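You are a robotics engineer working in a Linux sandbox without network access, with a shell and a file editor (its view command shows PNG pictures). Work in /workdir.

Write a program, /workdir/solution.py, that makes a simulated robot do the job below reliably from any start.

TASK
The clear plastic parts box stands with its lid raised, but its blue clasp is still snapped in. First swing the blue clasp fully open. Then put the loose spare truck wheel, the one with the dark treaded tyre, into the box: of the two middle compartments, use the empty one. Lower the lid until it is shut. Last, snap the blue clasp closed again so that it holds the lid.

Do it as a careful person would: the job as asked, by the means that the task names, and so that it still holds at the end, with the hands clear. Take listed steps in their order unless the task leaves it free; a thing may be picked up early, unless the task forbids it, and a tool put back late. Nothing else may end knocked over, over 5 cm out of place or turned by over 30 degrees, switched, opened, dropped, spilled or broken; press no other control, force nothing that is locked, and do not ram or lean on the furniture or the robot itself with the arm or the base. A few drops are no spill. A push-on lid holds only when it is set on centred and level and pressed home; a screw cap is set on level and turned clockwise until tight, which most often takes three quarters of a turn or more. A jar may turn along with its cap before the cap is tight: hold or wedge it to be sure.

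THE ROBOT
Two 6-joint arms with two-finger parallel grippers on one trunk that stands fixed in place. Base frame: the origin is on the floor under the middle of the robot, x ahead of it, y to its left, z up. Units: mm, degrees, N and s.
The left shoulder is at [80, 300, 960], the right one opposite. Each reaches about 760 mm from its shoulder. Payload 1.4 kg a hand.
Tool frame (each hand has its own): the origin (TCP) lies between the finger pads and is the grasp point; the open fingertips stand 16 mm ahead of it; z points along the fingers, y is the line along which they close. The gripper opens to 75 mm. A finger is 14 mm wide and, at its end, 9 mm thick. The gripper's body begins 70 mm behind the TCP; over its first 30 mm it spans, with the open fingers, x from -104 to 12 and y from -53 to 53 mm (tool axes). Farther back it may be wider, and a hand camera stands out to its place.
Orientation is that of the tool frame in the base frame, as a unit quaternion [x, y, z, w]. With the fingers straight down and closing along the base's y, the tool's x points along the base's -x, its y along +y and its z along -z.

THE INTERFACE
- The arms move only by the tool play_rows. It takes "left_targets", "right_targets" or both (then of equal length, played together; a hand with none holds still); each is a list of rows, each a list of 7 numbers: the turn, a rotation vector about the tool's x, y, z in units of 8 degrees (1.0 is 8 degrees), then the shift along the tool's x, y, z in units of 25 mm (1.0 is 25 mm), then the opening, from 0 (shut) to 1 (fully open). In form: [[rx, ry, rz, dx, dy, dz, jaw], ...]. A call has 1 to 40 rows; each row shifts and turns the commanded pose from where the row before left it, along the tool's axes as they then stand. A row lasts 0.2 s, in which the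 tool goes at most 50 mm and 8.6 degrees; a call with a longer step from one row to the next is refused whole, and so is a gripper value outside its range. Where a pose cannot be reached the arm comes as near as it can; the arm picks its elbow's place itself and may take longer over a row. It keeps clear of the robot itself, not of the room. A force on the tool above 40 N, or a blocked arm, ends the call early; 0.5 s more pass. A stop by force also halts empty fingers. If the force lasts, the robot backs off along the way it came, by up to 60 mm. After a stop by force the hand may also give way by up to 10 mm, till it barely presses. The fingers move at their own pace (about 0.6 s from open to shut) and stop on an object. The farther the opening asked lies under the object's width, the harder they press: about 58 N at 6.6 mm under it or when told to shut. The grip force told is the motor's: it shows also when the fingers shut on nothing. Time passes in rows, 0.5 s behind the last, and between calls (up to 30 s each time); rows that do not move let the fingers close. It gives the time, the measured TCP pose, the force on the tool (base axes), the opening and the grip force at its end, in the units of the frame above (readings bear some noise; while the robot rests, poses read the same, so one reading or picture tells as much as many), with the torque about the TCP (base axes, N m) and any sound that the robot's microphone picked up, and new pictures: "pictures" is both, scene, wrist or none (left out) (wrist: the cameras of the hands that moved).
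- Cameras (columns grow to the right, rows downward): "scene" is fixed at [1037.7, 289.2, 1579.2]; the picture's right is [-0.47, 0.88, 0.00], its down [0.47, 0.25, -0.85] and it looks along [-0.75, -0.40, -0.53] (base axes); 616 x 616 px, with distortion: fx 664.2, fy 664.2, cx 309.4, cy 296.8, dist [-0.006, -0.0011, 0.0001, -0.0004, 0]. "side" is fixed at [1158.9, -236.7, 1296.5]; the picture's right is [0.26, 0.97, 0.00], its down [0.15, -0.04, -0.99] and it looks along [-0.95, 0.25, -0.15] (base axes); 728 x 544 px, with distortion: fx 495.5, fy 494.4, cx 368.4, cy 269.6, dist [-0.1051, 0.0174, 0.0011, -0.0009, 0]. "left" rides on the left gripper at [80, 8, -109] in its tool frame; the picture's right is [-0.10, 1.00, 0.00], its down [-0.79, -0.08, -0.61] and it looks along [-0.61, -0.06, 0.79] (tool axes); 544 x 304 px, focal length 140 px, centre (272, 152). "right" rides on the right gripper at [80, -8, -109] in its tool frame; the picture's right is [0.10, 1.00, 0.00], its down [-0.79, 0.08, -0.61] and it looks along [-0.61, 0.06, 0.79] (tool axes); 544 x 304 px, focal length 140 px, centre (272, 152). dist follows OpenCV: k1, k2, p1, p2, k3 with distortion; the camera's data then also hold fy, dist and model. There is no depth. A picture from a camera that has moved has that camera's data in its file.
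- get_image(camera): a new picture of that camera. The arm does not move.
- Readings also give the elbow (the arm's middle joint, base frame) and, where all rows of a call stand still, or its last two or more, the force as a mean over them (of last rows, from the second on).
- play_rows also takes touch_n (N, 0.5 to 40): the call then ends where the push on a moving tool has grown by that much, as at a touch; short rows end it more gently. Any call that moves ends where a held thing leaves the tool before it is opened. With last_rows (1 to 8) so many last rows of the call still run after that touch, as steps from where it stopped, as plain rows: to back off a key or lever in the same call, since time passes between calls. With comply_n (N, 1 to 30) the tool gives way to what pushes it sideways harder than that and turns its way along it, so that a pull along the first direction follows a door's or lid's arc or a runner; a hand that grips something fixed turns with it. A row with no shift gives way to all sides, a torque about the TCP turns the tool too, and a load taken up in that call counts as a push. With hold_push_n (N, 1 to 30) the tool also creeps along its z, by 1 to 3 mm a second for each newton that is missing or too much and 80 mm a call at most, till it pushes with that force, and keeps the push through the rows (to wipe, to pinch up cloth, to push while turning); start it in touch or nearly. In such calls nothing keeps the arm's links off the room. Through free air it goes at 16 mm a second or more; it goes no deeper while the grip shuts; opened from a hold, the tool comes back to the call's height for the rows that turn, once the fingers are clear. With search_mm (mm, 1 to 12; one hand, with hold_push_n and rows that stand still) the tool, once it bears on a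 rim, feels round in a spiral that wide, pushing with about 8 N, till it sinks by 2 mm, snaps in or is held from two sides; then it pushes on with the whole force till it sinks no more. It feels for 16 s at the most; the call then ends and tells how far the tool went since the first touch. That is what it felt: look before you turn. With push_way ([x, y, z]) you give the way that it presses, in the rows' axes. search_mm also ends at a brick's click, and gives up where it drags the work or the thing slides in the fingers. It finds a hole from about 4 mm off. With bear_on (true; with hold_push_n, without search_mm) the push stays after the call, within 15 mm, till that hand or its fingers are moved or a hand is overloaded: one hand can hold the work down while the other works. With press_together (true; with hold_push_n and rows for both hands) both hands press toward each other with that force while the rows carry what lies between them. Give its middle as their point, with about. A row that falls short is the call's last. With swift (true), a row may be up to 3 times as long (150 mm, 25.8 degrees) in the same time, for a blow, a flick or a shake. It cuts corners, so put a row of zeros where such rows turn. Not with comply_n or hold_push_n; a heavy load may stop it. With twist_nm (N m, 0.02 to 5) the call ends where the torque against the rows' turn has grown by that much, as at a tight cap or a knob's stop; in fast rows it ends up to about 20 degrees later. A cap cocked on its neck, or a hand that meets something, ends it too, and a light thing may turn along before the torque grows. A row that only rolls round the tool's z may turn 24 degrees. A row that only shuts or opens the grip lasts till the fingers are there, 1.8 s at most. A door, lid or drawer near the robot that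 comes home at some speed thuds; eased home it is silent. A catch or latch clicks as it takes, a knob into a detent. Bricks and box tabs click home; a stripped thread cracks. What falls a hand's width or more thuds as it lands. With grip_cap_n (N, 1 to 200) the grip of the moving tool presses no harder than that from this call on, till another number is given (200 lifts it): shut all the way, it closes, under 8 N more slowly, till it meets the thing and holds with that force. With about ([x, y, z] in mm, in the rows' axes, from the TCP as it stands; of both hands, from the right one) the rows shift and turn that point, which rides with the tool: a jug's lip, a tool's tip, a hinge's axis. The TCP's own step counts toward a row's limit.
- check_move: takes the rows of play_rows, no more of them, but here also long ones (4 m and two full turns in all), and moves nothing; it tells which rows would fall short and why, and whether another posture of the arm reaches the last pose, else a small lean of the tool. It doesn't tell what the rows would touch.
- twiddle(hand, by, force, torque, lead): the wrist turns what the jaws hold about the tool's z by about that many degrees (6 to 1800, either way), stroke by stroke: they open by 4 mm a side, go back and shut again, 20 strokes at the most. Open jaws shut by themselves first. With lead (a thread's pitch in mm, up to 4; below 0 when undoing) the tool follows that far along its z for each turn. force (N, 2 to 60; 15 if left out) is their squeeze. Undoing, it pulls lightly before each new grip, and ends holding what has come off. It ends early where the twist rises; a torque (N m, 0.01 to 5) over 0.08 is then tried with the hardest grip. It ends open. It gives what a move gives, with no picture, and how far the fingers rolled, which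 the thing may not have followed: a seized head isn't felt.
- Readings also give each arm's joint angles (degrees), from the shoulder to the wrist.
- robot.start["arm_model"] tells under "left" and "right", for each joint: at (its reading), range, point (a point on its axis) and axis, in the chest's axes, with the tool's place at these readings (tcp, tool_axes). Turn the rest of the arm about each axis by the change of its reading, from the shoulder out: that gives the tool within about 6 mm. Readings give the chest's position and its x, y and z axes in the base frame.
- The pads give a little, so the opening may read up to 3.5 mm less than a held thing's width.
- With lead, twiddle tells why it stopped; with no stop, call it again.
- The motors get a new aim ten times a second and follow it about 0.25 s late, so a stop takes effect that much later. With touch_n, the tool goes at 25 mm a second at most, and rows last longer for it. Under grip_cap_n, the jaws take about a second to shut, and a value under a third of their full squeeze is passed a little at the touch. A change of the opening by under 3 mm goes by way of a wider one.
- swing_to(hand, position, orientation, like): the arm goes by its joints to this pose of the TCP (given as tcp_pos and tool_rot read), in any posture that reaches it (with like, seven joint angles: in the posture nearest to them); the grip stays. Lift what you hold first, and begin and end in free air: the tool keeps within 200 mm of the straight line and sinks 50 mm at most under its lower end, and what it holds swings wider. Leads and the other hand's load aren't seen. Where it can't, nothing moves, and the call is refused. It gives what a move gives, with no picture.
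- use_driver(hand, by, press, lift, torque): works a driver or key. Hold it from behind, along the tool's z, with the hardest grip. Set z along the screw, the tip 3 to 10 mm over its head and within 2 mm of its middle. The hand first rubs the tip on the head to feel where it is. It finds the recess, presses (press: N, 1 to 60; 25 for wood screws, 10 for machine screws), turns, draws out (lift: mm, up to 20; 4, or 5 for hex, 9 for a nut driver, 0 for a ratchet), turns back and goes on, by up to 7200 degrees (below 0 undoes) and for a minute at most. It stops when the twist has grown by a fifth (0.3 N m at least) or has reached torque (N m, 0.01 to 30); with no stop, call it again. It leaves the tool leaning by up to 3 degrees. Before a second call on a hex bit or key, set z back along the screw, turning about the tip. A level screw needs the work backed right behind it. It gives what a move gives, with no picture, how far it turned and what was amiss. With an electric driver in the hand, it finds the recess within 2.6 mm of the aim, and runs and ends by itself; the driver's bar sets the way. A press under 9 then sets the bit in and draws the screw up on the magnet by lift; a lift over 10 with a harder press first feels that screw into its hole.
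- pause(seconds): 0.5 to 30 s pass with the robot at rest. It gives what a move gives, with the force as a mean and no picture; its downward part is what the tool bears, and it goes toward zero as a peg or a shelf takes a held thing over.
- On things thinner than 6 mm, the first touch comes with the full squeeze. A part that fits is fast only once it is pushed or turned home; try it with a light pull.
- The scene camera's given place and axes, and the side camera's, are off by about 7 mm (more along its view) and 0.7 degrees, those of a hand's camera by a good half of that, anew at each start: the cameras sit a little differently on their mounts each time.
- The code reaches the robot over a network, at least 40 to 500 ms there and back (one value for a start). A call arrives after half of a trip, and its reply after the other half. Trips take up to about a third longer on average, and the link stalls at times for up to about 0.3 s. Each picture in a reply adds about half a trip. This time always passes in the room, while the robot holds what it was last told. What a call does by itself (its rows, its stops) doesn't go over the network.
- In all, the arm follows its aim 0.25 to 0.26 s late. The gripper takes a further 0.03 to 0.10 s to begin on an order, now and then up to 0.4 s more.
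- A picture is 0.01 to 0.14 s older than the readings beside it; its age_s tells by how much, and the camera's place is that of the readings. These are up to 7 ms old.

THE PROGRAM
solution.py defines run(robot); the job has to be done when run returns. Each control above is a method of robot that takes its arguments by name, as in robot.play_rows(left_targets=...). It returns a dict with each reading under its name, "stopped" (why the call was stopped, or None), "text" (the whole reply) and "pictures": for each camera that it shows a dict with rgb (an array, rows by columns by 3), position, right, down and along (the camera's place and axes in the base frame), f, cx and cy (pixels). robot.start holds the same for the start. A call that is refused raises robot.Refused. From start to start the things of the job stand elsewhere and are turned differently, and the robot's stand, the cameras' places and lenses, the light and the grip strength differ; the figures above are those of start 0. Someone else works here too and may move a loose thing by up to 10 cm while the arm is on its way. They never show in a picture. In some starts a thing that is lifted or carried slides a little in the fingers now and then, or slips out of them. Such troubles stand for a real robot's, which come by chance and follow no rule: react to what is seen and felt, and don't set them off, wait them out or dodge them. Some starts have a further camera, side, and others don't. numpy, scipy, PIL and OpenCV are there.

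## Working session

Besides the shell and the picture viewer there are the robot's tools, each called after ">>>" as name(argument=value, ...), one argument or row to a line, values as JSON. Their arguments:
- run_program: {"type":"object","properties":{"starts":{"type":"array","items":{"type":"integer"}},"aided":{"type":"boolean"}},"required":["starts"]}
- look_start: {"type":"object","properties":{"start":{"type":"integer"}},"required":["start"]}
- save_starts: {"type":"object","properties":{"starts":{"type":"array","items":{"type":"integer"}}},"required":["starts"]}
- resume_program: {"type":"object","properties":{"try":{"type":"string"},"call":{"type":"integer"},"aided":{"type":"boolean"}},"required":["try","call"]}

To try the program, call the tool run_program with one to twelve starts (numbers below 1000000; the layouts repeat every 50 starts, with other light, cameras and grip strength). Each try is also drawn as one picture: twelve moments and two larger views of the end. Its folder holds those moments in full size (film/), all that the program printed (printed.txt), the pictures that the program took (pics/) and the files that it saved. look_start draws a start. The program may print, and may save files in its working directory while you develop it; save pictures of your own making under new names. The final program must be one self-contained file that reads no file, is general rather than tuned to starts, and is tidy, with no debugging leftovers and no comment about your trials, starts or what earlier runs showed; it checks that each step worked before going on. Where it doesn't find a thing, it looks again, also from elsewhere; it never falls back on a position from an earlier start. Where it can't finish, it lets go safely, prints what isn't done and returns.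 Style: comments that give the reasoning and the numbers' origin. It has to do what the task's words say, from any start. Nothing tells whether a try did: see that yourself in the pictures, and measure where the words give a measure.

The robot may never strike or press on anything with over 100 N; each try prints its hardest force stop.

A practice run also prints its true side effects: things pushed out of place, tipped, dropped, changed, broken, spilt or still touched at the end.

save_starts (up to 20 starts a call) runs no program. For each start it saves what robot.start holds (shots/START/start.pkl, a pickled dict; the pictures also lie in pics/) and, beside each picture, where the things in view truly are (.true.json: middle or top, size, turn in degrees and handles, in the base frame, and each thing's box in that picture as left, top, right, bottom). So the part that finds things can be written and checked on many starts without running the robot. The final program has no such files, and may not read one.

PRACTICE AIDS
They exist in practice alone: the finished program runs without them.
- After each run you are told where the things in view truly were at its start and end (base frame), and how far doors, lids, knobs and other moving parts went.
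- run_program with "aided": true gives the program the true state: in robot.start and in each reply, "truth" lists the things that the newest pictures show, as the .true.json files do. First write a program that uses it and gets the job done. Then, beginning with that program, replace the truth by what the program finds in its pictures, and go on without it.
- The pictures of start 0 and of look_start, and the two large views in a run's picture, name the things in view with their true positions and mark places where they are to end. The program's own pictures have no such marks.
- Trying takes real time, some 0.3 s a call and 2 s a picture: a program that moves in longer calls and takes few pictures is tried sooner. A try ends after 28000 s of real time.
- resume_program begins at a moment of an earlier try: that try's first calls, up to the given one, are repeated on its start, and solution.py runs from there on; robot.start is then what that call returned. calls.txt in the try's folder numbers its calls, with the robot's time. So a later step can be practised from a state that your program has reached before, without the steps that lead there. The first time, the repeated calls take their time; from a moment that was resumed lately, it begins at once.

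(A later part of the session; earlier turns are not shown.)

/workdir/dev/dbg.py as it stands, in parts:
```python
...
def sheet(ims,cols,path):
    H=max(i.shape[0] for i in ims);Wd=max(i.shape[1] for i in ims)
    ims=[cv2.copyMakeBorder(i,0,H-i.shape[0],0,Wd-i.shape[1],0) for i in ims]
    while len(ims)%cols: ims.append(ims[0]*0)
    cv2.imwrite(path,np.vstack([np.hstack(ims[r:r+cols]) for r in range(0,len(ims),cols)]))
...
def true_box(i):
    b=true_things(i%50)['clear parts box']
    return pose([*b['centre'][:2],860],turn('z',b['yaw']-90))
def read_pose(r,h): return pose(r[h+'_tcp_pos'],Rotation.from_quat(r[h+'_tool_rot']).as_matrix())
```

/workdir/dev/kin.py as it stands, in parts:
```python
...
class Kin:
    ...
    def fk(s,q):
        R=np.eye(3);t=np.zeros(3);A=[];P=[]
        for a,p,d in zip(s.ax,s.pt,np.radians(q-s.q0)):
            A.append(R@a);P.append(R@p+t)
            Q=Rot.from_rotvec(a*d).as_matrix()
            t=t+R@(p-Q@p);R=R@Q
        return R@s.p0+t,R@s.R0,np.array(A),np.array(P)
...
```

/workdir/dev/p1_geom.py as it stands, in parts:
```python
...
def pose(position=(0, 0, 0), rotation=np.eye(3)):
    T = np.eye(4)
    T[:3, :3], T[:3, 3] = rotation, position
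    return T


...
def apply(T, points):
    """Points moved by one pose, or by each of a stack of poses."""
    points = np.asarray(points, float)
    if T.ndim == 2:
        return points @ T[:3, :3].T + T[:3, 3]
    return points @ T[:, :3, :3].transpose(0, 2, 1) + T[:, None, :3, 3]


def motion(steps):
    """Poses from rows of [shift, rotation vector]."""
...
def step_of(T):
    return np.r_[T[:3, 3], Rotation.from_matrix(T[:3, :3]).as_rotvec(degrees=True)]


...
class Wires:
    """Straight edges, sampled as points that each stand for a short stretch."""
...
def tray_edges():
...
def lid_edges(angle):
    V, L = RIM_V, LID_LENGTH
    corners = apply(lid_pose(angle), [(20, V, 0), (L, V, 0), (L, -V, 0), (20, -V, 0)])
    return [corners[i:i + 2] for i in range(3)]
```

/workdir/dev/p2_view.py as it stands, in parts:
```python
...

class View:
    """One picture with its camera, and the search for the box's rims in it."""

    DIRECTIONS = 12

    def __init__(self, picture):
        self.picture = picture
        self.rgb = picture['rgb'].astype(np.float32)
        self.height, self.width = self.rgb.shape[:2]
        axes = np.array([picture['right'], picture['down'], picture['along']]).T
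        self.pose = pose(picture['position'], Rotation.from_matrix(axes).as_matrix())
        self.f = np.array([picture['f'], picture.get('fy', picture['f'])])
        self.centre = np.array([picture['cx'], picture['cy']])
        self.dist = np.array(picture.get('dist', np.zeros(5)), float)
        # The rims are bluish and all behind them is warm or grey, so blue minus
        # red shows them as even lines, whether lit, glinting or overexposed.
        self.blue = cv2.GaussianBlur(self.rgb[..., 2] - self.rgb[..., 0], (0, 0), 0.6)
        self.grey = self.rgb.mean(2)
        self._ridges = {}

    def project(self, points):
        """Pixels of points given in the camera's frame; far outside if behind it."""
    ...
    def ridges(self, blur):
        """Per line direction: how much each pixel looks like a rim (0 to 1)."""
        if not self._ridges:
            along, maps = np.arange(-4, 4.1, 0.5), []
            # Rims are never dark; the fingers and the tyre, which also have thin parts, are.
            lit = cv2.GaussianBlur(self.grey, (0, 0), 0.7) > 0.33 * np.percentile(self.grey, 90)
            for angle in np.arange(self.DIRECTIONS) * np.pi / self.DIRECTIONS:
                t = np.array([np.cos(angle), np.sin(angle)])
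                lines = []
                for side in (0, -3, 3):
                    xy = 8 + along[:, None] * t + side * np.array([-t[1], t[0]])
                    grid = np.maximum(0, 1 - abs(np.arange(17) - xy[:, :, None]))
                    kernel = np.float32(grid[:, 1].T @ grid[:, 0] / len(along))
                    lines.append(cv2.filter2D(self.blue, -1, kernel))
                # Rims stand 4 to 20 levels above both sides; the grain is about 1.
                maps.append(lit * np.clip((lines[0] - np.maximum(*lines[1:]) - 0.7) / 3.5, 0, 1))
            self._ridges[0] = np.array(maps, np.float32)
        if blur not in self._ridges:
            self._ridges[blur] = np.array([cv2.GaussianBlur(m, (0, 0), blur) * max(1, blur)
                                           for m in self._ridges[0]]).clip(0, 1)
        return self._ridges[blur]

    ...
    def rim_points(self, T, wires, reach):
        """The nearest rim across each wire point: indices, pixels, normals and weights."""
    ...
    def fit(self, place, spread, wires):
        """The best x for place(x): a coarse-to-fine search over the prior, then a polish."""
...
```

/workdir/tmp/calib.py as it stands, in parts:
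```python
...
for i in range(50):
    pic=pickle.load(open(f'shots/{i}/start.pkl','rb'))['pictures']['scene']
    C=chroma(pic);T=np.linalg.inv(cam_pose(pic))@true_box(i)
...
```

>>> run_program(
  starts=[6,15],
  aided=true,
)

```text
start 6: the program ran to its end; ended at 37 s after 27 calls; force stops 0; side effects: none; picture: runs/007_start6/film.png
truly, at the start (base frame, mm): parts box clasp middle [357.0, -12.0, 891.0], turned to 0.0 degrees (shut 0.0, open 70.0); spare truck wheel middle [618.0, 142.0, 874.0], turned 22.0 degrees; middle right compartment top [442.0, -139.0, 863.0], turned -148.0 degrees; parts box lid middle [550.0, -227.0, 1042.0], turned to 85.0 degrees (shut 0.0, open 105.0); washer middle [389.0, -93.0, 865.0], turned -147.0 degrees; clear parts box middle [480.0, -115.0, 878.0], turned -148.0 degrees; washer middle [391.0, -58.0, 865.0], turned -147.0 degrees; blue spare wheel hub middle [566.0, -197.0, 873.0], turned -127.0 degrees; ball bearing middle [512.0, -107.0, 867.0], turned -147.0 degrees; washer middle [394.0, -24.0, 865.0], turned -147.0 degrees; nut middle [479.0, 14.0, 868.0], turned -147.0 degrees; nut middle [458.0, -37.0, 868.0], turned -97.0 degrees; grey spare wheel hub middle [571.0, -147.0, 873.0], turned -147.0 degrees; ball bearing middle [526.0, -74.0, 867.0], turned -147.0 degrees; nut middle [468.0, -11.0, 868.0], turned -122.0 degrees; white USB test lamp middle [697.0, 116.0, 864.0], turned 105.0 degrees
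truly, at the end (base frame, mm): parts box clasp middle [357.0, -12.0, 891.0], turned to 0.0 degrees (shut 0.0, open 70.0); spare truck wheel middle [618.0, 142.0, 874.0], turned 22.0 degrees; middle right compartment top [442.0, -139.0, 863.0], turned -148.0 degrees; parts box lid middle [550.0, -227.0, 1042.0], turned to 85.0 degrees (shut 0.0, open 105.0); nut middle [479.0, 14.0, 868.0], turned -147.0 degrees; washer middle [394.0, -24.0, 865.0], turned -147.0 degrees; nut middle [468.0, -11.0, 868.0], turned -122.0 degrees; nut middle [458.0, -37.0, 868.0], turned -97.0 degrees; washer middle [391.0, -58.0, 865.0], turned -147.0 degrees; washer middle [389.0, -93.0, 865.0], turned -147.0 degrees; ball bearing middle [526.0, -74.0, 867.0], turned -147.0 degrees; clear parts box middle [480.0, -115.0, 878.0], turned -148.0 degrees; ball bearing middle [512.0, -107.0, 867.0], turned -147.0 degrees; grey spare wheel hub middle [571.0, -147.0, 873.0], turned -147.0 degrees; white USB test lamp middle [697.0, 116.0, 864.0], turned 105.0 degrees; blue spare wheel hub middle [566.0, -197.0, 873.0], turned -127.0 degrees
truly, parts that move: parts box clasp turns from 0 (shut) to 70 (open) degrees: 0 at the start, 0 to 0 on the way, 0 at the end; parts box lid turns from 0 (shut) to 105 (open) degrees: 85 at the start, 85 to 85 on the way, 85 at the end
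time_s: 11.6
left_tcp_pos: [440.2, 301.0, 941.8]
left_tool_rot: [0.001, 1.0, -0.001, 0.0]
left_contact_force: [-2.5, 0.2, -0.8]
left_mean force: [-3.72, -0.41, -0.87]
left_ft_torque: [0.02, 0.01, 0.01]
left_gripper_width: 0.0
left_gripper_force: 38.6
left_joint angles: [-0.2, 35.1, 0.0, 67.2, 77.7, 89.9, -0.3]
left_elbow: [230.8, 300.2, 1176.6]
right_tcp_pos: [274.3, -299.2, 959.8]
right_tool_rot: [-0.004, 1.0, 0.004, -0.004]
right_contact_force: [0.7, 0.9, -0.8]
right_mean force: [0.14, 0.63, -1.57]
right_ft_torque: [0.0, -0.05, -0.01]
right_gripper_width: 75.0
right_gripper_force: 0.2
right_joint angles: [0.0, -2.3, 0.0, 111.6, 71.2, 89.6, -0.4]
right_elbow: [70.2, -299.5, 1223.3]
left joints allow a turn about the tool's z of: [120.0, -120.0]
chest position: [0.1, 0.1, 960.1]
chest axes: [[1.0, 0.0, 0.0], [0.0, 1.0, 0.0], [0.0, 0.0, 1.0]] dict_keys(['stopped', 'text', 'time_s', 'left_tcp_pos', 'left_tool_rot', 'left_contact_force', 'left_mean force', 'left_ft_torque', 'left_gripper_width', 'left_gripper_force', 'left_joint angles', 'left_elbow', 'right_tcp_pos', 'right_tool_rot', 'right_contact_force', 'right_mean force', 'right_ft_torque', 'right_gripper_width', 'right_gripper_force', 'right_joint angles', 'right_elbow', "left joints allow a turn about the tool's z of", 'chest position', 'chest axes', 'truth', 'pictures', 'tag', 'cmd', 'hand'])

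start 15: the program ran to its end; ended at 40 s after 27 calls; force stops 0; side effects: none; picture: runs/007_start15/film.png
truly, at the start (base frame, mm): parts box clasp middle [357.0, 56.0, 891.0], turned to 0.0 degrees (shut 0.0, open 70.0); spare truck wheel middle [538.0, 189.0, 874.0], turned -98.0 degrees; middle right compartment top [442.0, -71.0, 863.0], turned -148.0 degrees; parts box lid middle [550.0, -159.0, 1042.0], turned to 85.0 degrees (shut 0.0, open 105.0); nut middle [479.0, 82.0, 868.0], turned -147.0 degrees; blue spare wheel hub middle [566.0, -129.0, 873.0], turned -127.0 degrees; nut middle [468.0, 57.0, 868.0], turned -122.0 degrees; washer middle [394.0, 44.0, 865.0], turned -147.0 degrees; clear parts box middle [480.0, -47.0, 878.0], turned -148.0 degrees; nut middle [458.0, 31.0, 868.0], turned -97.0 degrees; washer middle [389.0, -25.0, 865.0], turned -147.0 degrees; grey spare wheel hub middle [571.0, -79.0, 873.0], turned -147.0 degrees; ball bearing middle [512.0, -39.0, 867.0], turned -147.0 degrees; washer middle [391.0, 10.0, 865.0], turned -147.0 degrees; sponge middle [695.0, -300.0, 876.0]; white USB test lamp middle [697.0, 184.0, 864.0], turned 105.0 degrees
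truly, at the end (base frame, mm): parts box clasp middle [357.0, 56.0, 891.0], turned to 0.0 degrees (shut 0.0, open 70.0); spare truck wheel middle [538.0, 189.0, 874.0], turned -98.0 degrees; middle right compartment top [442.0, -71.0, 863.0], turned -148.0 degrees; parts box lid middle [550.0, -159.0, 1042.0], turned to 85.0 degrees (shut 0.0, open 105.0); nut middle [479.0, 82.0, 868.0], turned -147.0 degrees; washer middle [394.0, 44.0, 865.0], turned -147.0 degrees; nut middle [468.0, 57.0, 868.0], turned -122.0 degrees; nut middle [458.0, 31.0, 868.0], turned -97.0 degrees; washer middle [391.0, 10.0, 865.0], turned -147.0 degrees; washer middle [389.0, -25.0, 865.0], turned -147.0 degrees; ball bearing middle [526.0, -6.0, 867.0], turned -147.0 degrees; clear parts box middle [480.0, -47.0, 878.0], turned -148.0 degrees; ball bearing middle [512.0, -39.0, 867.0], turned -147.0 degrees; grey spare wheel hub middle [571.0, -79.0, 873.0], turned -147.0 degrees; white USB test lamp middle [697.0, 184.0, 864.0], turned 105.0 degrees; blue spare wheel hub middle [566.0, -129.0, 873.0], turned -127.0 degrees
truly, parts that move: parts box clasp turns from 0 (shut) to 70 (open) degrees: 0 at the start, 0 to 0 on the way, 0 at the end; parts box lid turns from 0 (shut) to 105 (open) degrees: 85 at the start, 85 to 85 on the way, 85 at the end
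time_s: 12.3
left_tcp_pos: [438.5, 301.6, 942.0]
left_tool_rot: [0.0, 1.0, 0.002, 0.001]
left_contact_force: [-5.4, 0.4, -2.0]
left_mean force: [-5.4, 0.26, -1.24]
left_ft_torque: [0.04, -0.01, 0.0]
left_gripper_width: 0.0
left_gripper_force: 42.8
left_joint angles: [-0.2, 34.6, 0.0, 68.0, 77.2, 90.2, -0.1]
left_elbow: [228.9, 300.2, 1176.5]
right_tcp_pos: [367.6, -303.0, 960.9]
right_tool_rot: [0.0, 1.0, -0.003, -0.004]
right_contact_force: [0.0, -0.3, -1.8]
right_mean force: [-0.15, -0.11, -1.42]
right_ft_torque: [-0.01, -0.07, -0.01]
right_gripper_width: 74.9
right_gripper_force: 0.0
right_joint angles: [-0.3, 18.0, 0.0, 88.1, 74.4, 90.3, -0.3]
right_elbow: [164.4, -301.5, 1210.0]
left joints allow a turn about the tool's z of: [120.0, -120.0]
chest position: [0.1, 0.1, 959.7]
chest axes: [[1.0, 0.0, 0.0], [0.0, 1.0, 0.0], [0.0, 0.0, 1.0]] dict_keys(['stopped', 'text', 'time_s', 'left_tcp_pos', 'left_tool_rot', 'left_contact_force', 'left_mean force', 'left_ft_torque', 'left_gripper_width', 'left_gripper_force', 'left_joint angles', 'left_elbow', 'right_tcp_pos', 'right_tool_rot', 'right_contact_force', 'right_mean force', 'right_ft_torque', 'right_gripper_width', 'right_gripper_force', 'right_joint angles', 'right_elbow', "left joints allow a turn about the tool's z of", 'chest position', 'chest axes', 'truth', 'pictures', 'tag', 'cmd', 'hand'])
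```

```bash
cd /workdir; cat > tmp/t.py <<'E'
import time
for f in ['p1_geom','p2_view','dbg']: exec(open(f'dev/{f}.py').read())
ims=[]
for st in (6,15):
  log=pickle.load(open(f'runs/007_start{st}/log.pkl','rb'));B=true_box(st)
  W=Wires(tray_edges()+lid_edges(85))
  M={h:inv(read_pose(log[0],h))@View(log[0]['pictures'][h]).pose for h in('left','right')}
  for r in log[9:]:
    h=r['hand']
    if h not in r['pictures']: continue
    v=View(r['pictures'][h]);mount=M[h];tool=v.pose@inv(mount)
    Bt=inv(tool)@B
    place=lambda x: inv(mount)@motion(x)@Bt
    x,C,found,frac=v.fit(place,[15,15,15,4,4,4],W)
    true=B@inv(motion(x)@Bt)
    print('%-7s'%r['tag'],h[0],'read-cmd',tool[:3,3]-r['cmd'][0] if 'cmd' in r else tool[:3,3]-last,'dp',true[:3,3]-tool[:3,3],'rot',step_of(inv(tool)@true)[3:],int(found),round(frac,2),np.array(r.get(h+'_joint angles',[0]*7))[[0,1,3,4,5,6]].round())
    if 'cmd' in r: last=r['cmd'][0]
    if r['tag']=='r2': ims.append(cv2.resize((255*(v.rgb[60:260,150:400,::-1]/255)**.7).astype('u1'),None,fx=3,fy=3,interpolation=cv2.INTER_CUBIC))
sheet(ims,2,'tmp/a.png')
print(log[10].keys())
E
python3 tmp/t.py
```

```text
over    l read-cmd [-3.   3.2 -2.1] dp [-10.  -16.8   9.6] rot [-1.2 -4.5  1. ] 584 0.5 [ 44.  11.  94.  46.  83. -12.]
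again   l read-cmd [-3.4  2.5 -1.8] dp [ -9.5 -16.3   9.5] rot [-1.2 -4.4  1. ] 563 0.48 [0 0 0 0 0 0]
over2   l read-cmd [1.2 0.3 6.9] dp [ -9.3 -15.3  10.2] rot [-1.1 -4.5  1. ] 679 0.53 [ 44.  15.  99.  36.  83. -12.]
again   l read-cmd [1.2 0.3 6.9] dp [ -9.3 -15.1  10.1] rot [-1.1 -4.6  1. ] 701 0.55 [0 0 0 0 0 0]
comp    l read-cmd [-1.4  2.3  3.1] dp [-11.2 -15.4  13.7] rot [ 0.8 -4.6  0.1] 765 0.57 [50. 32. 68. 35. 96.  7.]
again   l read-cmd [-1.4  2.2  3.3] dp [-11.  -15.5  13.5] rot [ 0.7 -4.6  0.1] 785 0.58 [0 0 0 0 0 0]
again   l read-cmd [-1.4  2.2  3.3] dp [-11.1 -15.4  13.6] rot [ 0.7 -4.6  0.1] 766 0.57 [0 0 0 0 0 0]
comp2   l read-cmd [-3.5  2.1  1.8] dp [-13.3 -16.   12.8] rot [ 0.2 -4.6  0.5] 901 0.59 [50. 40. 66. 30. 94.  4.]
again   l read-cmd [-3.5  2.1  1.8] dp [-13.2 -16.1  12.8] rot [ 0.2 -4.6  0.5] 899 0.59 [0 0 0 0 0 0]
comp    l read-cmd [ 1.7 -0.8 -1.3] dp [-12.3 -16.7  13.2] rot [ 0.7 -4.7  0.2] 775 0.57 [50. 33. 69. 33. 96.  7.]
pitch45 l read-cmd [-0.5 -2.3  4. ] dp [-10.8 -13.5  16.4] rot [-0.4 -4.8  1.1] 643 0.6 [ 37.  -2. 112.  25.  84.  -6.]
show    l read-cmd [-2.5  0.7  3.3] dp [ -7.9 -12.9  10.2] rot [-2.3 -4.3  1.8] 500 0.48 [ 30.  15.  96.  42.  76. -25.]
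r1      r read-cmd [0.8 0.5 1. ] dp [-6.   0.9  8.2] rot [ 0.9 -1.9  4. ] 849 0.6 [ 40. -15. 119.  41.  94.   6.]
r2      r read-cmd [ -8.7 -27.2   5.8] dp [-7.3  2.6  5.7] rot [ 1.7 -2.3  4.1] 1094 0.65 [48. 12. 96. 40. 96.  8.]
r1      r read-cmd [-3.3 -5.5  5.7] dp [-6.6  1.4  8.9] rot [ 0.6 -1.9  3.9] 857 0.61 [ 40. -17. 120.  42.  95.   6.]
r4      r read-cmd [-5.8 -6.5  4.2] dp [-6.2  3.9  5.2] rot [ 1.9 -2.   3.8] 1319 0.7 [22. 20. 86. 53. 89. -2.]
r5      r read-cmd [ 1.  -5.7  3.3] dp [-7.4  1.6  6.8] rot [ 1.4 -2.2  3.9] 745 0.6 [ 17. -21. 109.  51.  88.  -2.]
r3      r read-cmd [-6.9 -8.4 -0.1] dp [-1.7  1.7  7. ] rot [ 1.1 -0.9  3.7] 303 0.58 [ -5. -23.  99.  46.  77.  -7.]
over    l read-cmd [-0.4  1.7 -2.9] dp [ 6.5  5.2 -5. ] rot [ 0.4  2.6 -1.7] 617 0.54 [ 35.   3. 104.  46.  79. -19.]
again   l read-cmd [-0.5  1.5 -2.9] dp [ 6.6  5.5 -5.1] rot [ 0.4  2.5 -1.7] 638 0.56 [0 0 0 0 0 0]
over2   l read-cmd [0.2 0.2 3.6] dp [ 7.3  6.3 -4.2] rot [ 0.5  2.8 -1.7] 656 0.58 [ 36.   6. 111.  34.  80. -19.]
again   l read-cmd [0.2 0.3 3.6] dp [ 7.2  6.2 -4.5] rot [ 0.4  2.8 -1.6] 632 0.56 [0 0 0 0 0 0]
comp    l read-cmd [-3.6  3.9  0.8] dp [10.   8.1 -7.8] rot [-0.3  3.1 -0.7] 841 0.57 [44. 20. 88. 28. 92.  3.]
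again   l read-cmd [-3.7  3.8  0.9] dp [10.1  8.2 -7.8] rot [-0.5  3.  -0.8] 849 0.58 [0 0 0 0 0 0]
again   l read-cmd [-3.7  3.8  0.9] dp [10.1  8.1 -7.9] rot [-0.5  3.  -0.9] 841 0.57 [0 0 0 0 0 0]
comp2   l read-cmd [-1.6  4.4  1. ] dp [10.6  8.9 -8. ] rot [-0.5  3.  -1. ] 907 0.62 [44. 27. 86. 22. 90. -0.]
again   l read-cmd [-1.6  4.4  1. ] dp [10.6  8.9 -8. ] rot [-0.5  3.  -1. ] 911 0.62 [0 0 0 0 0 0]
comp    l read-cmd [ 1.4 -1.7 -1.1] dp [10.5  8.2 -8.3] rot [-0.5  3.  -0.8] 850 0.58 [44. 21. 87. 27. 92.  3.]
pitch45 l read-cmd [ 2.9 -1.1  0.8] dp [ 6.4  2.3 -6. ] rot [ 0.4  2.8 -1.5] 618 0.59 [ 25.  -9. 119.  26.  76. -14.]
show    l read-cmd [-1.6  0.9  1.2] dp [ 4.   1.2 -3.8] rot [ 1.2  1.9 -1.8] 408 0.39 [ 20.   9. 103.  43.  72. -34.]
r1      r read-cmd [-0.7  0.8  3.2] dp [-0.2  0.8  1.2] rot [-1.2  0.1 -2.5] 846 0.56 [ 50.  -4. 110.  41. 100.  15.]
r2      r read-cmd [ -6.6 -20.    6.6] dp [ 0.4  1.5 -1.1] rot [-0.5 -0.2 -2.4] 768 0.57 [55. 23. 82. 41. 99. 14.]
r1      r read-cmd [ -6.2 -11.4   3.5] dp [-0.9  1.6  1.1] rot [-1.4  0.2 -2.7] 783 0.54 [ 50.  -7. 112.  41. 100.  15.]
r4      r read-cmd [ -9.2 -18.9   3.2] dp [ 0.1  3.1 -0.4] rot [-0.6 -0.6 -2.4] 1250 0.68 [30. 25. 80. 55. 92.  6.]
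r5      r read-cmd [ -7.1 -15.7   5. ] dp [0.2 2.1 0. ] rot [-1.  -0.7 -2.4] 651 0.54 [ 32. -17. 106.  51.  98.  10.]
r3      r read-cmd [-12.1 -17.2  -4.2] dp [ 0.8  3.8 -0.3] rot [-1.1 -0.9 -2.5] 545 0.65 [ 12. -23. 100.  45.  93.   2.]
dict_keys(['stopped', 'text', 'taken', 'truth', 'pictures', 'tag', 'hand'])
```

View /workdir/tmp/a.png

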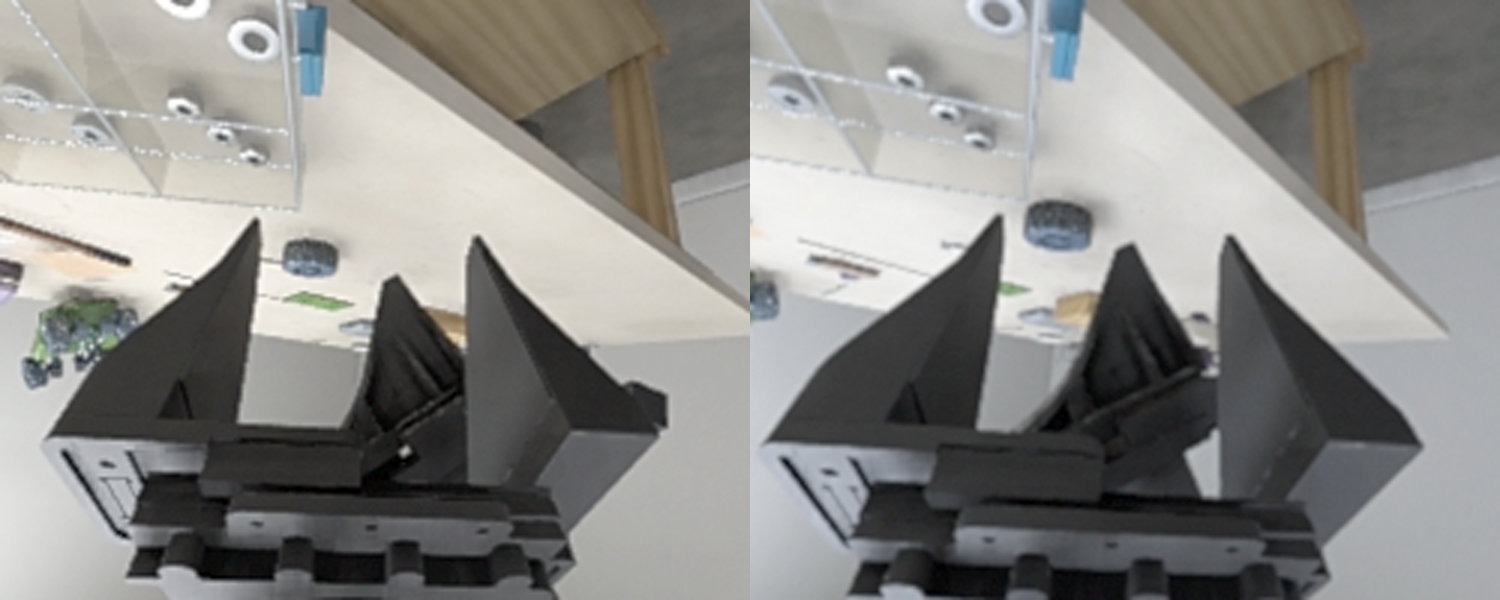

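```bash
cd /workdir; cat > tmp/t.py <<'E'
for f in ['p1_geom','p2_view','dbg']: exec(open(f'dev/{f}.py').read())
log=pickle.load(open(f'runs/007_start6/log.pkl','rb'));ims=[]
for k in (4,6):
    a=log[k]['pictures']['left']['rgb'][120:250,160:400,::-1];print(log[k]['left_gripper_width'])
    im=cv2.resize((255*(a/255)**.7).astype('u1'),None,fx=5,fy=5,interpolation=cv2.INTER_CUBIC)
    for x in range(160,400,20):
        cv2.putText(im,str(x),((x-160)*5-10,12),0,.4,(0,0,255))
        for y in range(120,250,10): cv2.circle(im,((x-160)*5+2,(y-120)*5+2),1,(0,0,255),-1)
    for y in range(130,250,10): cv2.putText(im,str(y),(4,(y-120)*5+6),0,.4,(0,0,255))
    ims.append(im)
sheet(ims,1,'tmp/a.png')
E
python3 tmp/t.py
```

```text
74.8
38.2
```

View /workdir/tmp/a.png

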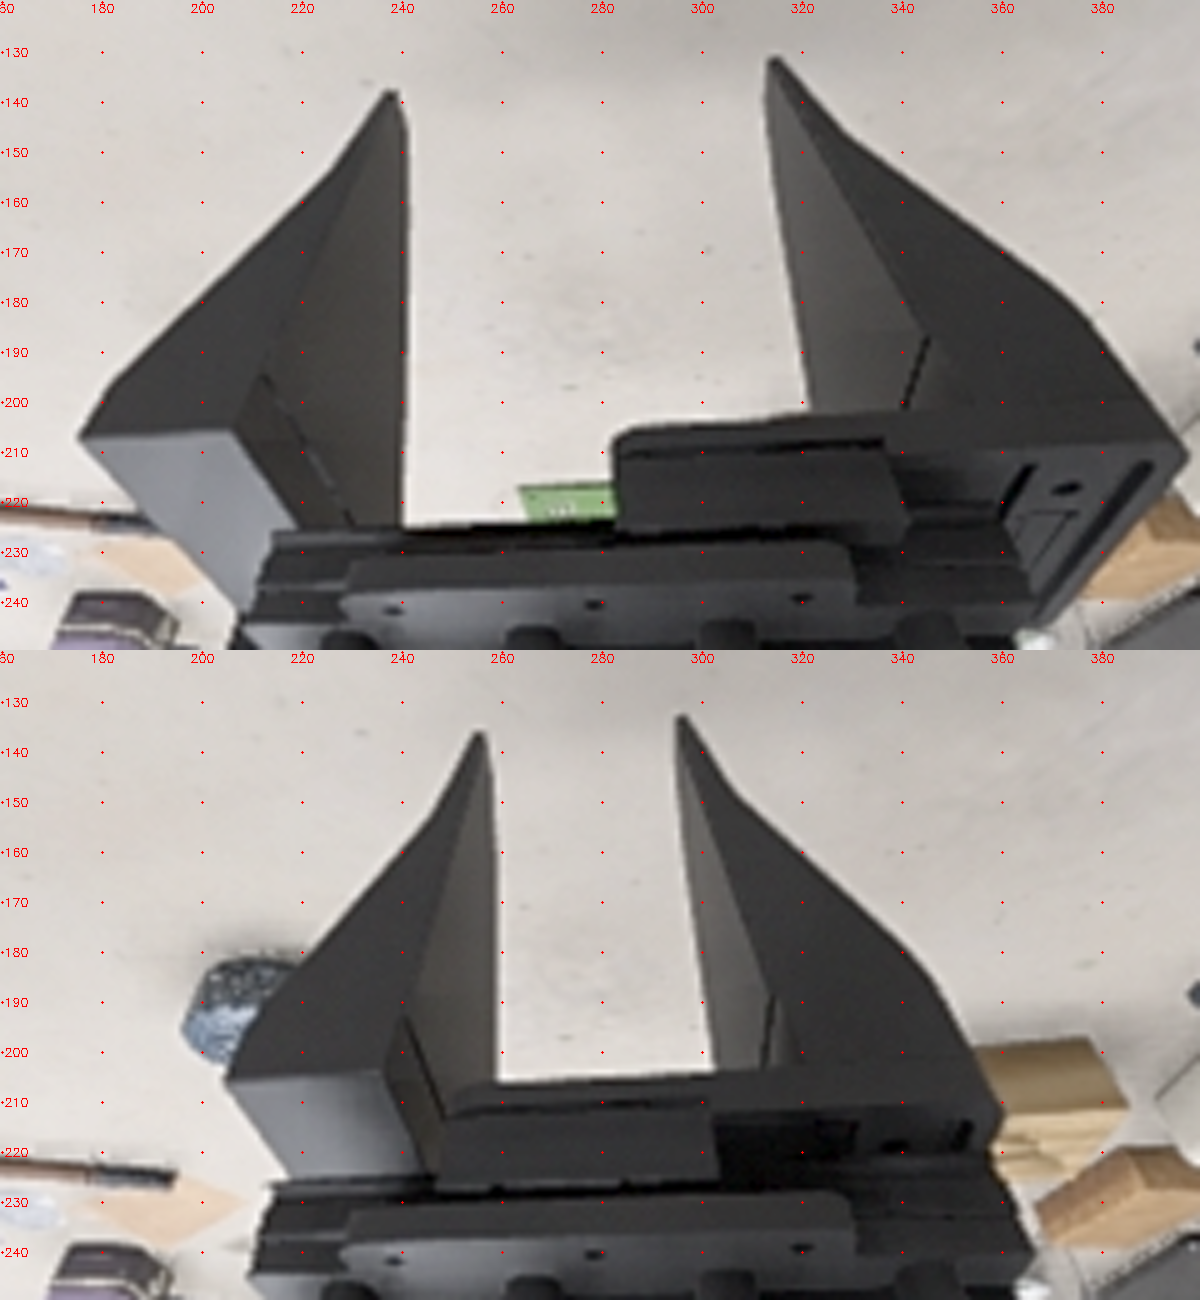

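```bash
cd /workdir; python3 - <<'E'
s=open('dev/p2_view.py').read()
s=s.replace('''    def __init__(self, picture):
        self.picture = picture''','''    def __init__(self, picture, lines=rim_lines):
        self.picture = picture''')
s=s.replace('''        # The rims are bluish and all behind them is warm or grey, so blue minus
        # red shows them as even lines, whether lit, glinting or overexposed.
        self.blue = cv2.GaussianBlur(self.rgb[..., 2] - self.rgb[..., 0], (0, 0), 0.6)
        self.grey = self.rgb.mean(2)
''','''        self.lines, self.valid = lines(self.rgb)
''')
s=s.replace('''            # Rims are never dark; the fingers and the tyre, which also have thin parts, are.
            lit = cv2.GaussianBlur(self.grey, (0, 0), 0.7) > 0.33 * np.percentile(self.grey, 90)
''','').replace('lit * np.clip','self.valid * np.clip').replace('self.blue','self.lines')
s=s.replace('''class View:
    """One picture with its camera, and the search for the box's rims in it."""''','''def rim_lines(rgb):
    """An image in which the box's rims are bright lines, and where they can be.

    The rims are bluish and all behind them is warm or grey, so blue minus red
    shows them evenly, whether lit, glinting or overexposed. They are never
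    dark, as the fingertips are.
    """
    grey = cv2.GaussianBlur(rgb.mean(2), (0, 0), 0.7)
    return cv2.GaussianBlur(rgb[..., 2] - rgb[..., 0], (0, 0), 0.6), grey > 0.33 * np.percentile(grey, 90)


def outline_lines(rgb):
    """An image in which the outlines of dark things are bright lines, scaled like the rims."""
    grey = cv2.GaussianBlur(rgb.mean(2), (0, 0), 0.6)
    grey *= 200 / np.percentile(grey, 90)
    dark = cv2.erode(grey, np.ones((5, 5))) < 90
    return np.hypot(*np.gradient(grey)) * dark / 5, dark


class View:
    """One picture with its camera, and the search for known edges in it."""''')
open('dev/p2_view.py','w').write(s)
E
cat > tmp/fcal.py <<'E'
for f in ['p1_geom','p2_view','dbg']: exec(open(f'dev/{f}.py').read())
from scipy.sparse import lil_matrix
log=pickle.load(open(f'runs/007_start6/log.pkl','rb'))
S=[pickle.load(open(f'shots/{i}/start.pkl','rb')) for i in range(50)]
MN={h:motion(np.mean([step_of(inv(read_pose(s,h))@View(s['pictures'][h]).pose) for s in S],0)) for h in('left','right')}
for h in MN: print(h,step_of(MN[h]).round(2).tolist())
v=View(log[4]['pictures']['left']);M=MN['left']
px={'a0':((236.5,138.5),(254,137)),'a1':((226,154),(245.5,153.5)),'a2':((182,196.5),(209.5,195)),'a3':((175.5,207),(204.5,205.5)),'a4':((200,234),(228,232)),'a5':((241,147),(258.5,146)),'a6':((240.5,222),(259,221)),
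'b0':((316,131.5),(297.5,133)),'b1':((328.5,146),(307,148.5)),'b2':((375,180),(343,182)),'b3':((397,210),(360.5,211)),'b5':((313,141),(295,142)),'b6':((321.5,200),(302.5,200)),'b7':((286,205),(254,207)),'b8':((320,202),(288,204))}
N=list(px);sg=np.array([-1 if n[0]=='a' else 1 for n in N]);G=[]
for n,s in zip(N,sg):
    f=lambda P:np.r_[v.project(apply(inv(M),P+[0,s*37.4,0]))-px[n][0],v.project(apply(inv(M),P+[0,s*19.1,0]))-px[n][1]]
    G.append(least_squares(f,np.zeros(3)).x)
G0=np.array(G)
E_=[('a0','a1'),('a1','a2'),('a2','a3'),('a3','a4'),('a5','a6'),('b0','b1'),('b1','b2'),('b2','b3'),('b5','b6'),('b7','b8')]
EI=np.array([[N.index(a),N.index(b)] for a,b in E_])
class Wi: pass
t=np.linspace(.1,.9,10)
def wires(G,w,h):
    P=G+np.c_[0*sg,sg*w/2,0*sg]
    if h=='right': P=P*[1,-1,1]
    e=P[EI];W=Wi();W.edges=e;W.points=(e[:,:1]+(e[:,1:]-e[:,:1])*t[None,:,None]).reshape(-1,3);W.stretches=np.repeat(e[:,1]-e[:,0],len(t),0)/len(t);return W
obs=[];mounts=[]
for i in range(50):
    for h in ('left','right'):
        if h=='right' and i%2: continue
        v=View(S[i]['pictures'][h],outline_lines);w=S[i][h+'_gripper_width']
        W=wires(G0,w,h);sp=np.array([3,3,3,.4,.4,.4])
        place=lambda x: motion(x)@inv(MN[h])
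        x,C,found,fr=v.fit(place,sp,Wires(W.edges,4))
        v._ridges={}
        if fr<.55: print('skip',i,h,fr);continue
        obs.append((v,w,h,len(mounts)));mounts.append(x)
        if h=='left' and i in(6,15):
            lg=pickle.load(open(f'runs/007_start{i}/log.pkl','rb'))
            for k in (4,5,6,7): obs.append((View(lg[k]['pictures']['left'],outline_lines),lg[k]['left_gripper_width'],h,len(mounts)-1))
X=np.array(mounts);G=G0.copy();ng=G.size
for R in (3,2,2):
    O=[v.rim_points(motion(X[k])@inv(MN[h]),wires(G,w,h),R) for v,w,h,k in obs]
    def res(p):
        G=p[:ng].reshape(-1,3);X=p[ng:].reshape(-1,6);T=motion(X);o=[]
        for (v,w,h,k),(idx,pix,n,_) in zip(obs,O): o.append(((v.project(apply(T[k]@inv(MN[h]),wires(G,w,h).points[idx]))-pix)*n).sum(1)/.3)
        return np.concatenate(o+[(X/[3,3,3,.35,.35,.35]).ravel(),(G-G0).ravel()/8])
    n=sum(len(o[0]) for o in O);Sp=lil_matrix((n+X.size+ng,ng+X.size),dtype=int);Sp[:n,:ng]=1;a=0
    for (v,w,h,k),o in zip(obs,O): Sp[a:a+len(o[0]),ng+6*k:ng+6*k+6]=1;a+=len(o[0])
    for j in range(X.size): Sp[n+j,ng+j]=1
    for j in range(ng): Sp[n+X.size+j,j]=1
    def loss(z):
        r=np.array([z,z*0+1,z*0]);r[:,:n]=[np.log1p(z[:n]),1/(1+z[:n]),-1/(1+z[:n])**2];return r
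    r=least_squares(res,np.r_[G.ravel(),X.ravel()],jac_sparsity=Sp,loss=loss,x_scale='jac',max_nfev=40)
    G=r.x[:ng].reshape(-1,3);X=r.x[ng:].reshape(-1,6);print(np.median(abs(r.fun[:n]))*.3,n,X.mean(0).round(2).tolist(),X.std(0).round(2).tolist())
for n,a,b in zip(N,G0,G): print(n,a,b.round(1).tolist())
E
time python3 tmp/fcal.py
```

```text
left [80.14, 7.86, -109.05, -28.44, -31.36, 91.78]
right [80.05, -7.89, -109.37, -30.58, -27.69, 81.1]
0.0736296611396035 7360 [-1.62, 0.78, 0.71, 0.47, -0.25, 0.02] [3.7, 2.35, 4.31, 0.19, 0.28, 0.21]
0.0721021528011188 7322 [-1.63, 0.79, 0.69, 0.46, -0.26, -0.01] [3.7, 2.36, 4.3, 0.2, 0.28, 0.2]
0.06803799274621947 7143 [-1.63, 0.78, 0.7, 0.44, -0.26, -0.02] [3.7, 2.36, 4.3, 0.21, 0.27, 0.2]
a0 [ 6.5  1.2 14.1] [6.6, 1.3, 13.0]
a1 [ 3.2 -5.1 -7.6] [3.8, -5.4, -8.4]
a2 [  8.1 -20.1 -55.1] [8.0, -20.1, -54.8]
a3 [  7.3 -21.  -61.9] [7.1, -21.1, -62.4]
a4 [-10.8  -9.8 -70.2] [-39.8, -10.1, -70.0]
a5 [-1.4  5.   9. ] [-3.8, 4.9, 14.3]
a6 [-54.4   1.1 -42.4] [-55.1, 1.1, -41.0]
b0 [ 6.9  7.3 13.9] [6.9, 7.1, 12.8]
b1 [  5.9  11.9 -11. ] [6.1, 12.1, -11.5]
b2 [ 11.2  24.4 -54. ] [11.1, 24.4, -53.3]
b3 [  6.   28.3 -69.8] [6.0, 28.3, -59.9]
b5 [-2.4  4.5 11.6] [-5.0, 3.9, 13.8]
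b6 [-44.2   6.7 -29.3] [-44.2, 6.2, -30.8]
b7 [  7.5 -28.7 -64.8] [7.8, -26.1, -64.7]
b8 [  5.9  -9.2 -63.1] [5.7, 7.9, -63.3]
real	2m49.704s
user	2m33.096s
sys	0m14.484s
```

```bash
cd /workdir; cat > tmp/fcal2.py <<'E'
src=open('tmp/fcal.py').read();exec(src[:src.index('obs=[]')])
G=np.array([[6.6, 1.3, 13.0],[3.8, -5.4, -8.4],[8.0, -20.1, -54.8],[7.1, -21.1, -62.4],[-39.8, -10.1, -70.0],[-3.8, 4.9, 14.3],[-55.1, 1.1, -41.0],[6.9, 7.1, 12.8],[6.1, 12.1, -11.5],[11.1, 24.4, -53.3],[6.0, 28.3, -59.9],[-5.0, 3.9, 13.8],[-44.2, 6.2, -30.8],[7.8, -26.1, -64.7],[5.7, 7.9, -63.3]])
G[4]=G[3]+(G[4]-G[3])*.5
F=np.diag([1,-1,1,1.]);R={'left':[],'right':[]}
for i in range(50):
    for h in R:
        v=View(S[i]['pictures'][h],outline_lines);w=S[i][h+'_gripper_width']
        W=wires(G,w,h);sp=np.array([5,5,5,.5,.5,.5])
        place=lambda x: motion(x)@inv(MN[h])
        x,C,found,fr=v.fit(place,sp,Wires(W.edges,4))
        if fr<.55: continue
        D=MN[h]@place(x)
        if h=='right': D=F@D@F
        R[h].append(step_of(D))
for h in R: print(h,len(R[h]),np.mean(R[h],0).round(2).tolist(),np.std(R[h],0).round(2).tolist())
D=motion(np.mean(R['left']+R['right'],0))
o=np.c_[0*sg,sg*37.5,0*sg]
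G2=apply(D,G+o)-o
for n,b in zip(N,G2): print(n,b.round(1).tolist())
E
time python3 tmp/fcal2.py
```

```text
left [80.14, 7.86, -109.05, -28.44, -31.36, 91.78]
right [80.05, -7.89, -109.37, -30.58, -27.69, 81.1]
left 50 [0.24, -4.61, 1.06, 0.27, 0.41, 0.17] [3.52, 2.7, 3.63, 0.22, 0.22, 0.14]
right 48 [-0.0, -3.27, 0.03, -0.03, 0.4, -0.04] [3.24, 2.36, 3.42, 0.21, 0.21, 0.21]
a0 [6.9, -2.7, 13.4]
a1 [3.9, -9.3, -8.0]
a2 [7.8, -23.9, -54.4]
a3 [6.8, -24.9, -62.0]
a4 [-16.6, -19.4, -65.6]
a5 [-3.5, 0.9, 14.8]
a6 [-55.2, -2.8, -40.1]
b0 [7.1, 3.1, 13.4]
b1 [6.1, 8.2, -10.9]
b2 [10.8, 20.6, -52.7]
b3 [5.6, 24.5, -59.2]
b5 [-4.8, -0.1, 14.5]
b6 [-44.3, 2.3, -29.8]
b7 [7.4, -29.9, -64.2]
b8 [5.3, 4.1, -62.7]
real	2m14.020s
user	2m7.661s
sys	0m5.481s
```

```bash
cd /workdir; cat > dev/p3_fing.py <<'E'
# The outline of the left hand's fingers as its camera sees them, as chains of
# tool-frame points with the jaws shut (triangulated from pictures at several
# openings). The right hand is its mirror image.
FINGER_OUTLINES = {
    -1: [[(6.9, -2.7, 13.4), (3.9, -9.3, -8.0), (7.8, -23.9, -54.4), (6.8, -24.9, -62.0), (-16.6, -19.4, -65.6)],
         [(-3.5, 0.9, 14.8), (-55.2, -2.8, -40.1)]],
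    +1: [[(7.1, 3.1, 13.4), (6.1, 8.2, -10.9), (10.8, 20.6, -52.7), (5.6, 24.5, -59.2)],
         [(-4.8, -0.1, 14.5), (-44.3, 2.3, -29.8)], [(7.4, -29.9, -64.2), (5.3, 4.1, -62.7)]]}


def finger_wires(side, opening):
    mirror = (1, 1 if side == 'left' else -1, 1)
    edges = []
    for sign, chains in FINGER_OUTLINES.items():
        for chain in chains:
            chain = (np.array(chain) + (0, sign * opening / 2, 0)) * mirror
            edges += list(zip(chain[:-1], chain[1:]))
    return Wires(edges, 4.0)


E
cat > tmp/t.py <<'E'
import sys;sys.path.insert(0,'dev')
for f in ['p1_geom','p2_view','p3_fing','dbg']: exec(open(f'dev/{f}.py').read())
from kin import Kin
out=[]
for run,st in (('007',6),('007',15),('006',2)):
  log=pickle.load(open(f'runs/{run}_start{st}/log.pkl','rb'));B=true_box(st)
  W=Wires(tray_edges()+lid_edges(85))
  for h in ('left','right'):
    M0=inv(read_pose(log[0],h))@View(log[0]['pictures'][h]).pose
    xs=[]
    for r in [log[0]]+[r for r in log[1:] if h in r['pictures'] and h+'_gripper_width' in r and r[h+'_gripper_width']>70][:4]:
        x,C,found,fr=View(r['pictures'][h],outline_lines).fit(lambda x:inv(M0)@motion(x),[4,3,4,.3,.3,.3],finger_wires(h,r[h+'_gripper_width']))
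        xs.append(x);print('   mount',x,round(fr,2))
    M=inv(motion(np.median(xs,0)))@M0
    K=Kin(log[0],h);D=[]
    for r in log[1:]:
        if r['hand']!=h or h not in r['pictures'] or r['tag'] in('again','jaw'): continue
        v=View(r['pictures'][h]);tool=v.pose@inv(M0);Bt=inv(tool)@B
        x,C,found,frac=v.fit(lambda x: inv(M)@motion(x)@Bt,[15,15,15,4,4,4],W)
        D.append((r['tag'],tool,B@inv(motion(x)@Bt),np.array(r[h+'_joint angles'])[K.k]))
    out.append((st,h,K,D))
pickle.dump(out,open('tmp/err.pkl','wb'))
E
python3 tmp/t.py | head -10; cat > tmp/t2.py <<'E'
import sys;sys.path.insert(0,'dev')
for f in ['p1_geom','dbg']: exec(open(f'dev/{f}.py').read())
from kin import Kin
for st,h,K,D in pickle.load(open('tmp/err.pkl','rb')):
    def res(p):
        o=[]
        for tag,tool,true,q in D:
            e=inv(pose(*K.fk(q)[:2]))@pose(*K.fk(q+p[:6])[:2])
            o.append(step_of(inv(tool@e)@true))
        return np.array(o)
    r=least_squares(lambda p:np.r_[(res(p)/[1,1,1,.3,.3,.3]).ravel(),p/2],np.zeros(6),loss='soft_l1')
    print(st,h,r.x,'rms',np.sqrt((res(r.x)**2).mean(0)))
    if st!=15 and h=='left':
      for d,e in zip(D,res(r.x)): print('    ',d[0],e,step_of(inv(d[1])@d[2]))
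E
python3 tmp/t2.py
```

```text
   mount [ 0.9  4.3 -1.  -0.2 -0.   0.1] 0.86
   mount [ 0.9  4.3 -1.  -0.2 -0.   0.1] 0.85
   mount [ 0.6  4.2 -0.7 -0.2 -0.  -0. ] 0.78
   mount [ 0.6  4.2 -0.8 -0.2  0.  -0. ] 0.78
   mount [ 0.6  4.3 -0.7 -0.3 -0.  -0. ] 0.84
   mount [-2.8  0.6  2.7  0.3  0.2 -0.1] 0.76
   mount [-3.   0.6  2.8  0.4 -0.  -0.1] 0.74
   mount [-3.   0.6  2.8  0.4  0.1  0. ] 0.77
   mount [-3.1  0.6  2.8  0.4 -0.  -0.1] 0.74
   mount [-3.   0.7  2.8  0.3  0.  -0.1] 0.83
6 left [ 2.  -2.8  3.1 -4.8  1.5  0.9] rms [3.6 2.2 3.2 0.2 0.4 0.3]
     over [-2.  -3.9 -1.6 -0.1 -0.4 -0.4] [-11.6 -13.2  -4.7  -1.4  -4.5   1. ]
     over2 [-0.9 -1.8 -1.4 -0.1 -0.4 -0.4] [-11.4 -11.8  -5.5  -1.4  -4.5   1. ]
     comp [3.6 1.8 1.2 0.  0.  0.2] [ -9.9 -14.7  -9.4   0.6  -4.6   0.1]
     comp2 [ 6.2  0.9  1.6 -0.3  0.   0.3] [ -9.5 -16.5  -8.5   0.   -4.6   0.5]
     comp [ 4.1  0.2  1.8 -0.1 -0.   0.2] [ -9.7 -16.5  -8.8   0.5  -4.7   0.2]
     pitch45 [-3.8 -2.7 -6.5 -0.1 -0.4  0.2] [-12.3 -12.9 -11.   -0.6  -4.8   1.1]
     show [ 1.1 -1.6 -4.2 -0.4 -0.9 -0.1] [-10.4  -9.3  -6.4  -2.5  -4.4   1.7]
6 right [ 1.4 -1.1  0.3 -0.8  2.6  4.9] rms [2.2 1.  2.6 0.3 0.3 0.1]
15 left [-1.4  2.  -2.   3.1 -0.6 -0.1] rms [1.4 1.4 1.4 0.2 0.2 0.1]
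15 right [-0.  -0.3  0.3 -0.4 -1.  -2.4] rms [0.4 1.  1.1 0.3 0.3 0.1]
2 left [ 0.3 -2.   2.4 -2.3 -0.5 -0.4] rms [8.6 1.2 5.7 0.3 1.7 0.3]
     over [-1.1  0.4 -0.6  0.1  0.7 -0.1] [-3.8 -2.7 -3.8 -0.3 -1.2  1. ]
     over2 [ 0.4  0.7 -0.  -0.  -0.1  0.1] [-2.5 -2.6 -3.7 -0.3 -2.   1.1]
     over3 [ 0.5  1.   0.2  0.  -0.1  0.1] [-2.4 -2.4 -3.6 -0.3 -2.   1.2]
     closed [-0.1  0.4  0.5 -0.2  0.1  0. ] [-3.  -3.  -3.3 -0.5 -1.7  1.1]
     comp [-15.2  -0.4 -13.7   0.3  -3.4   0.2] [-22.7  -4.2 -20.6   0.9  -5.4   0.8]
     pitch45 [14.5 -2.6  2.1  0.7  2.2 -0.6] [12.3 -6.4 -1.2  0.7  0.3  0.6]
2 right [ 0.2  1.4 -1.2  1.8  1.4 -3.1] rms [1.1 3.5 1.7 0.3 0.2 0.1]
```

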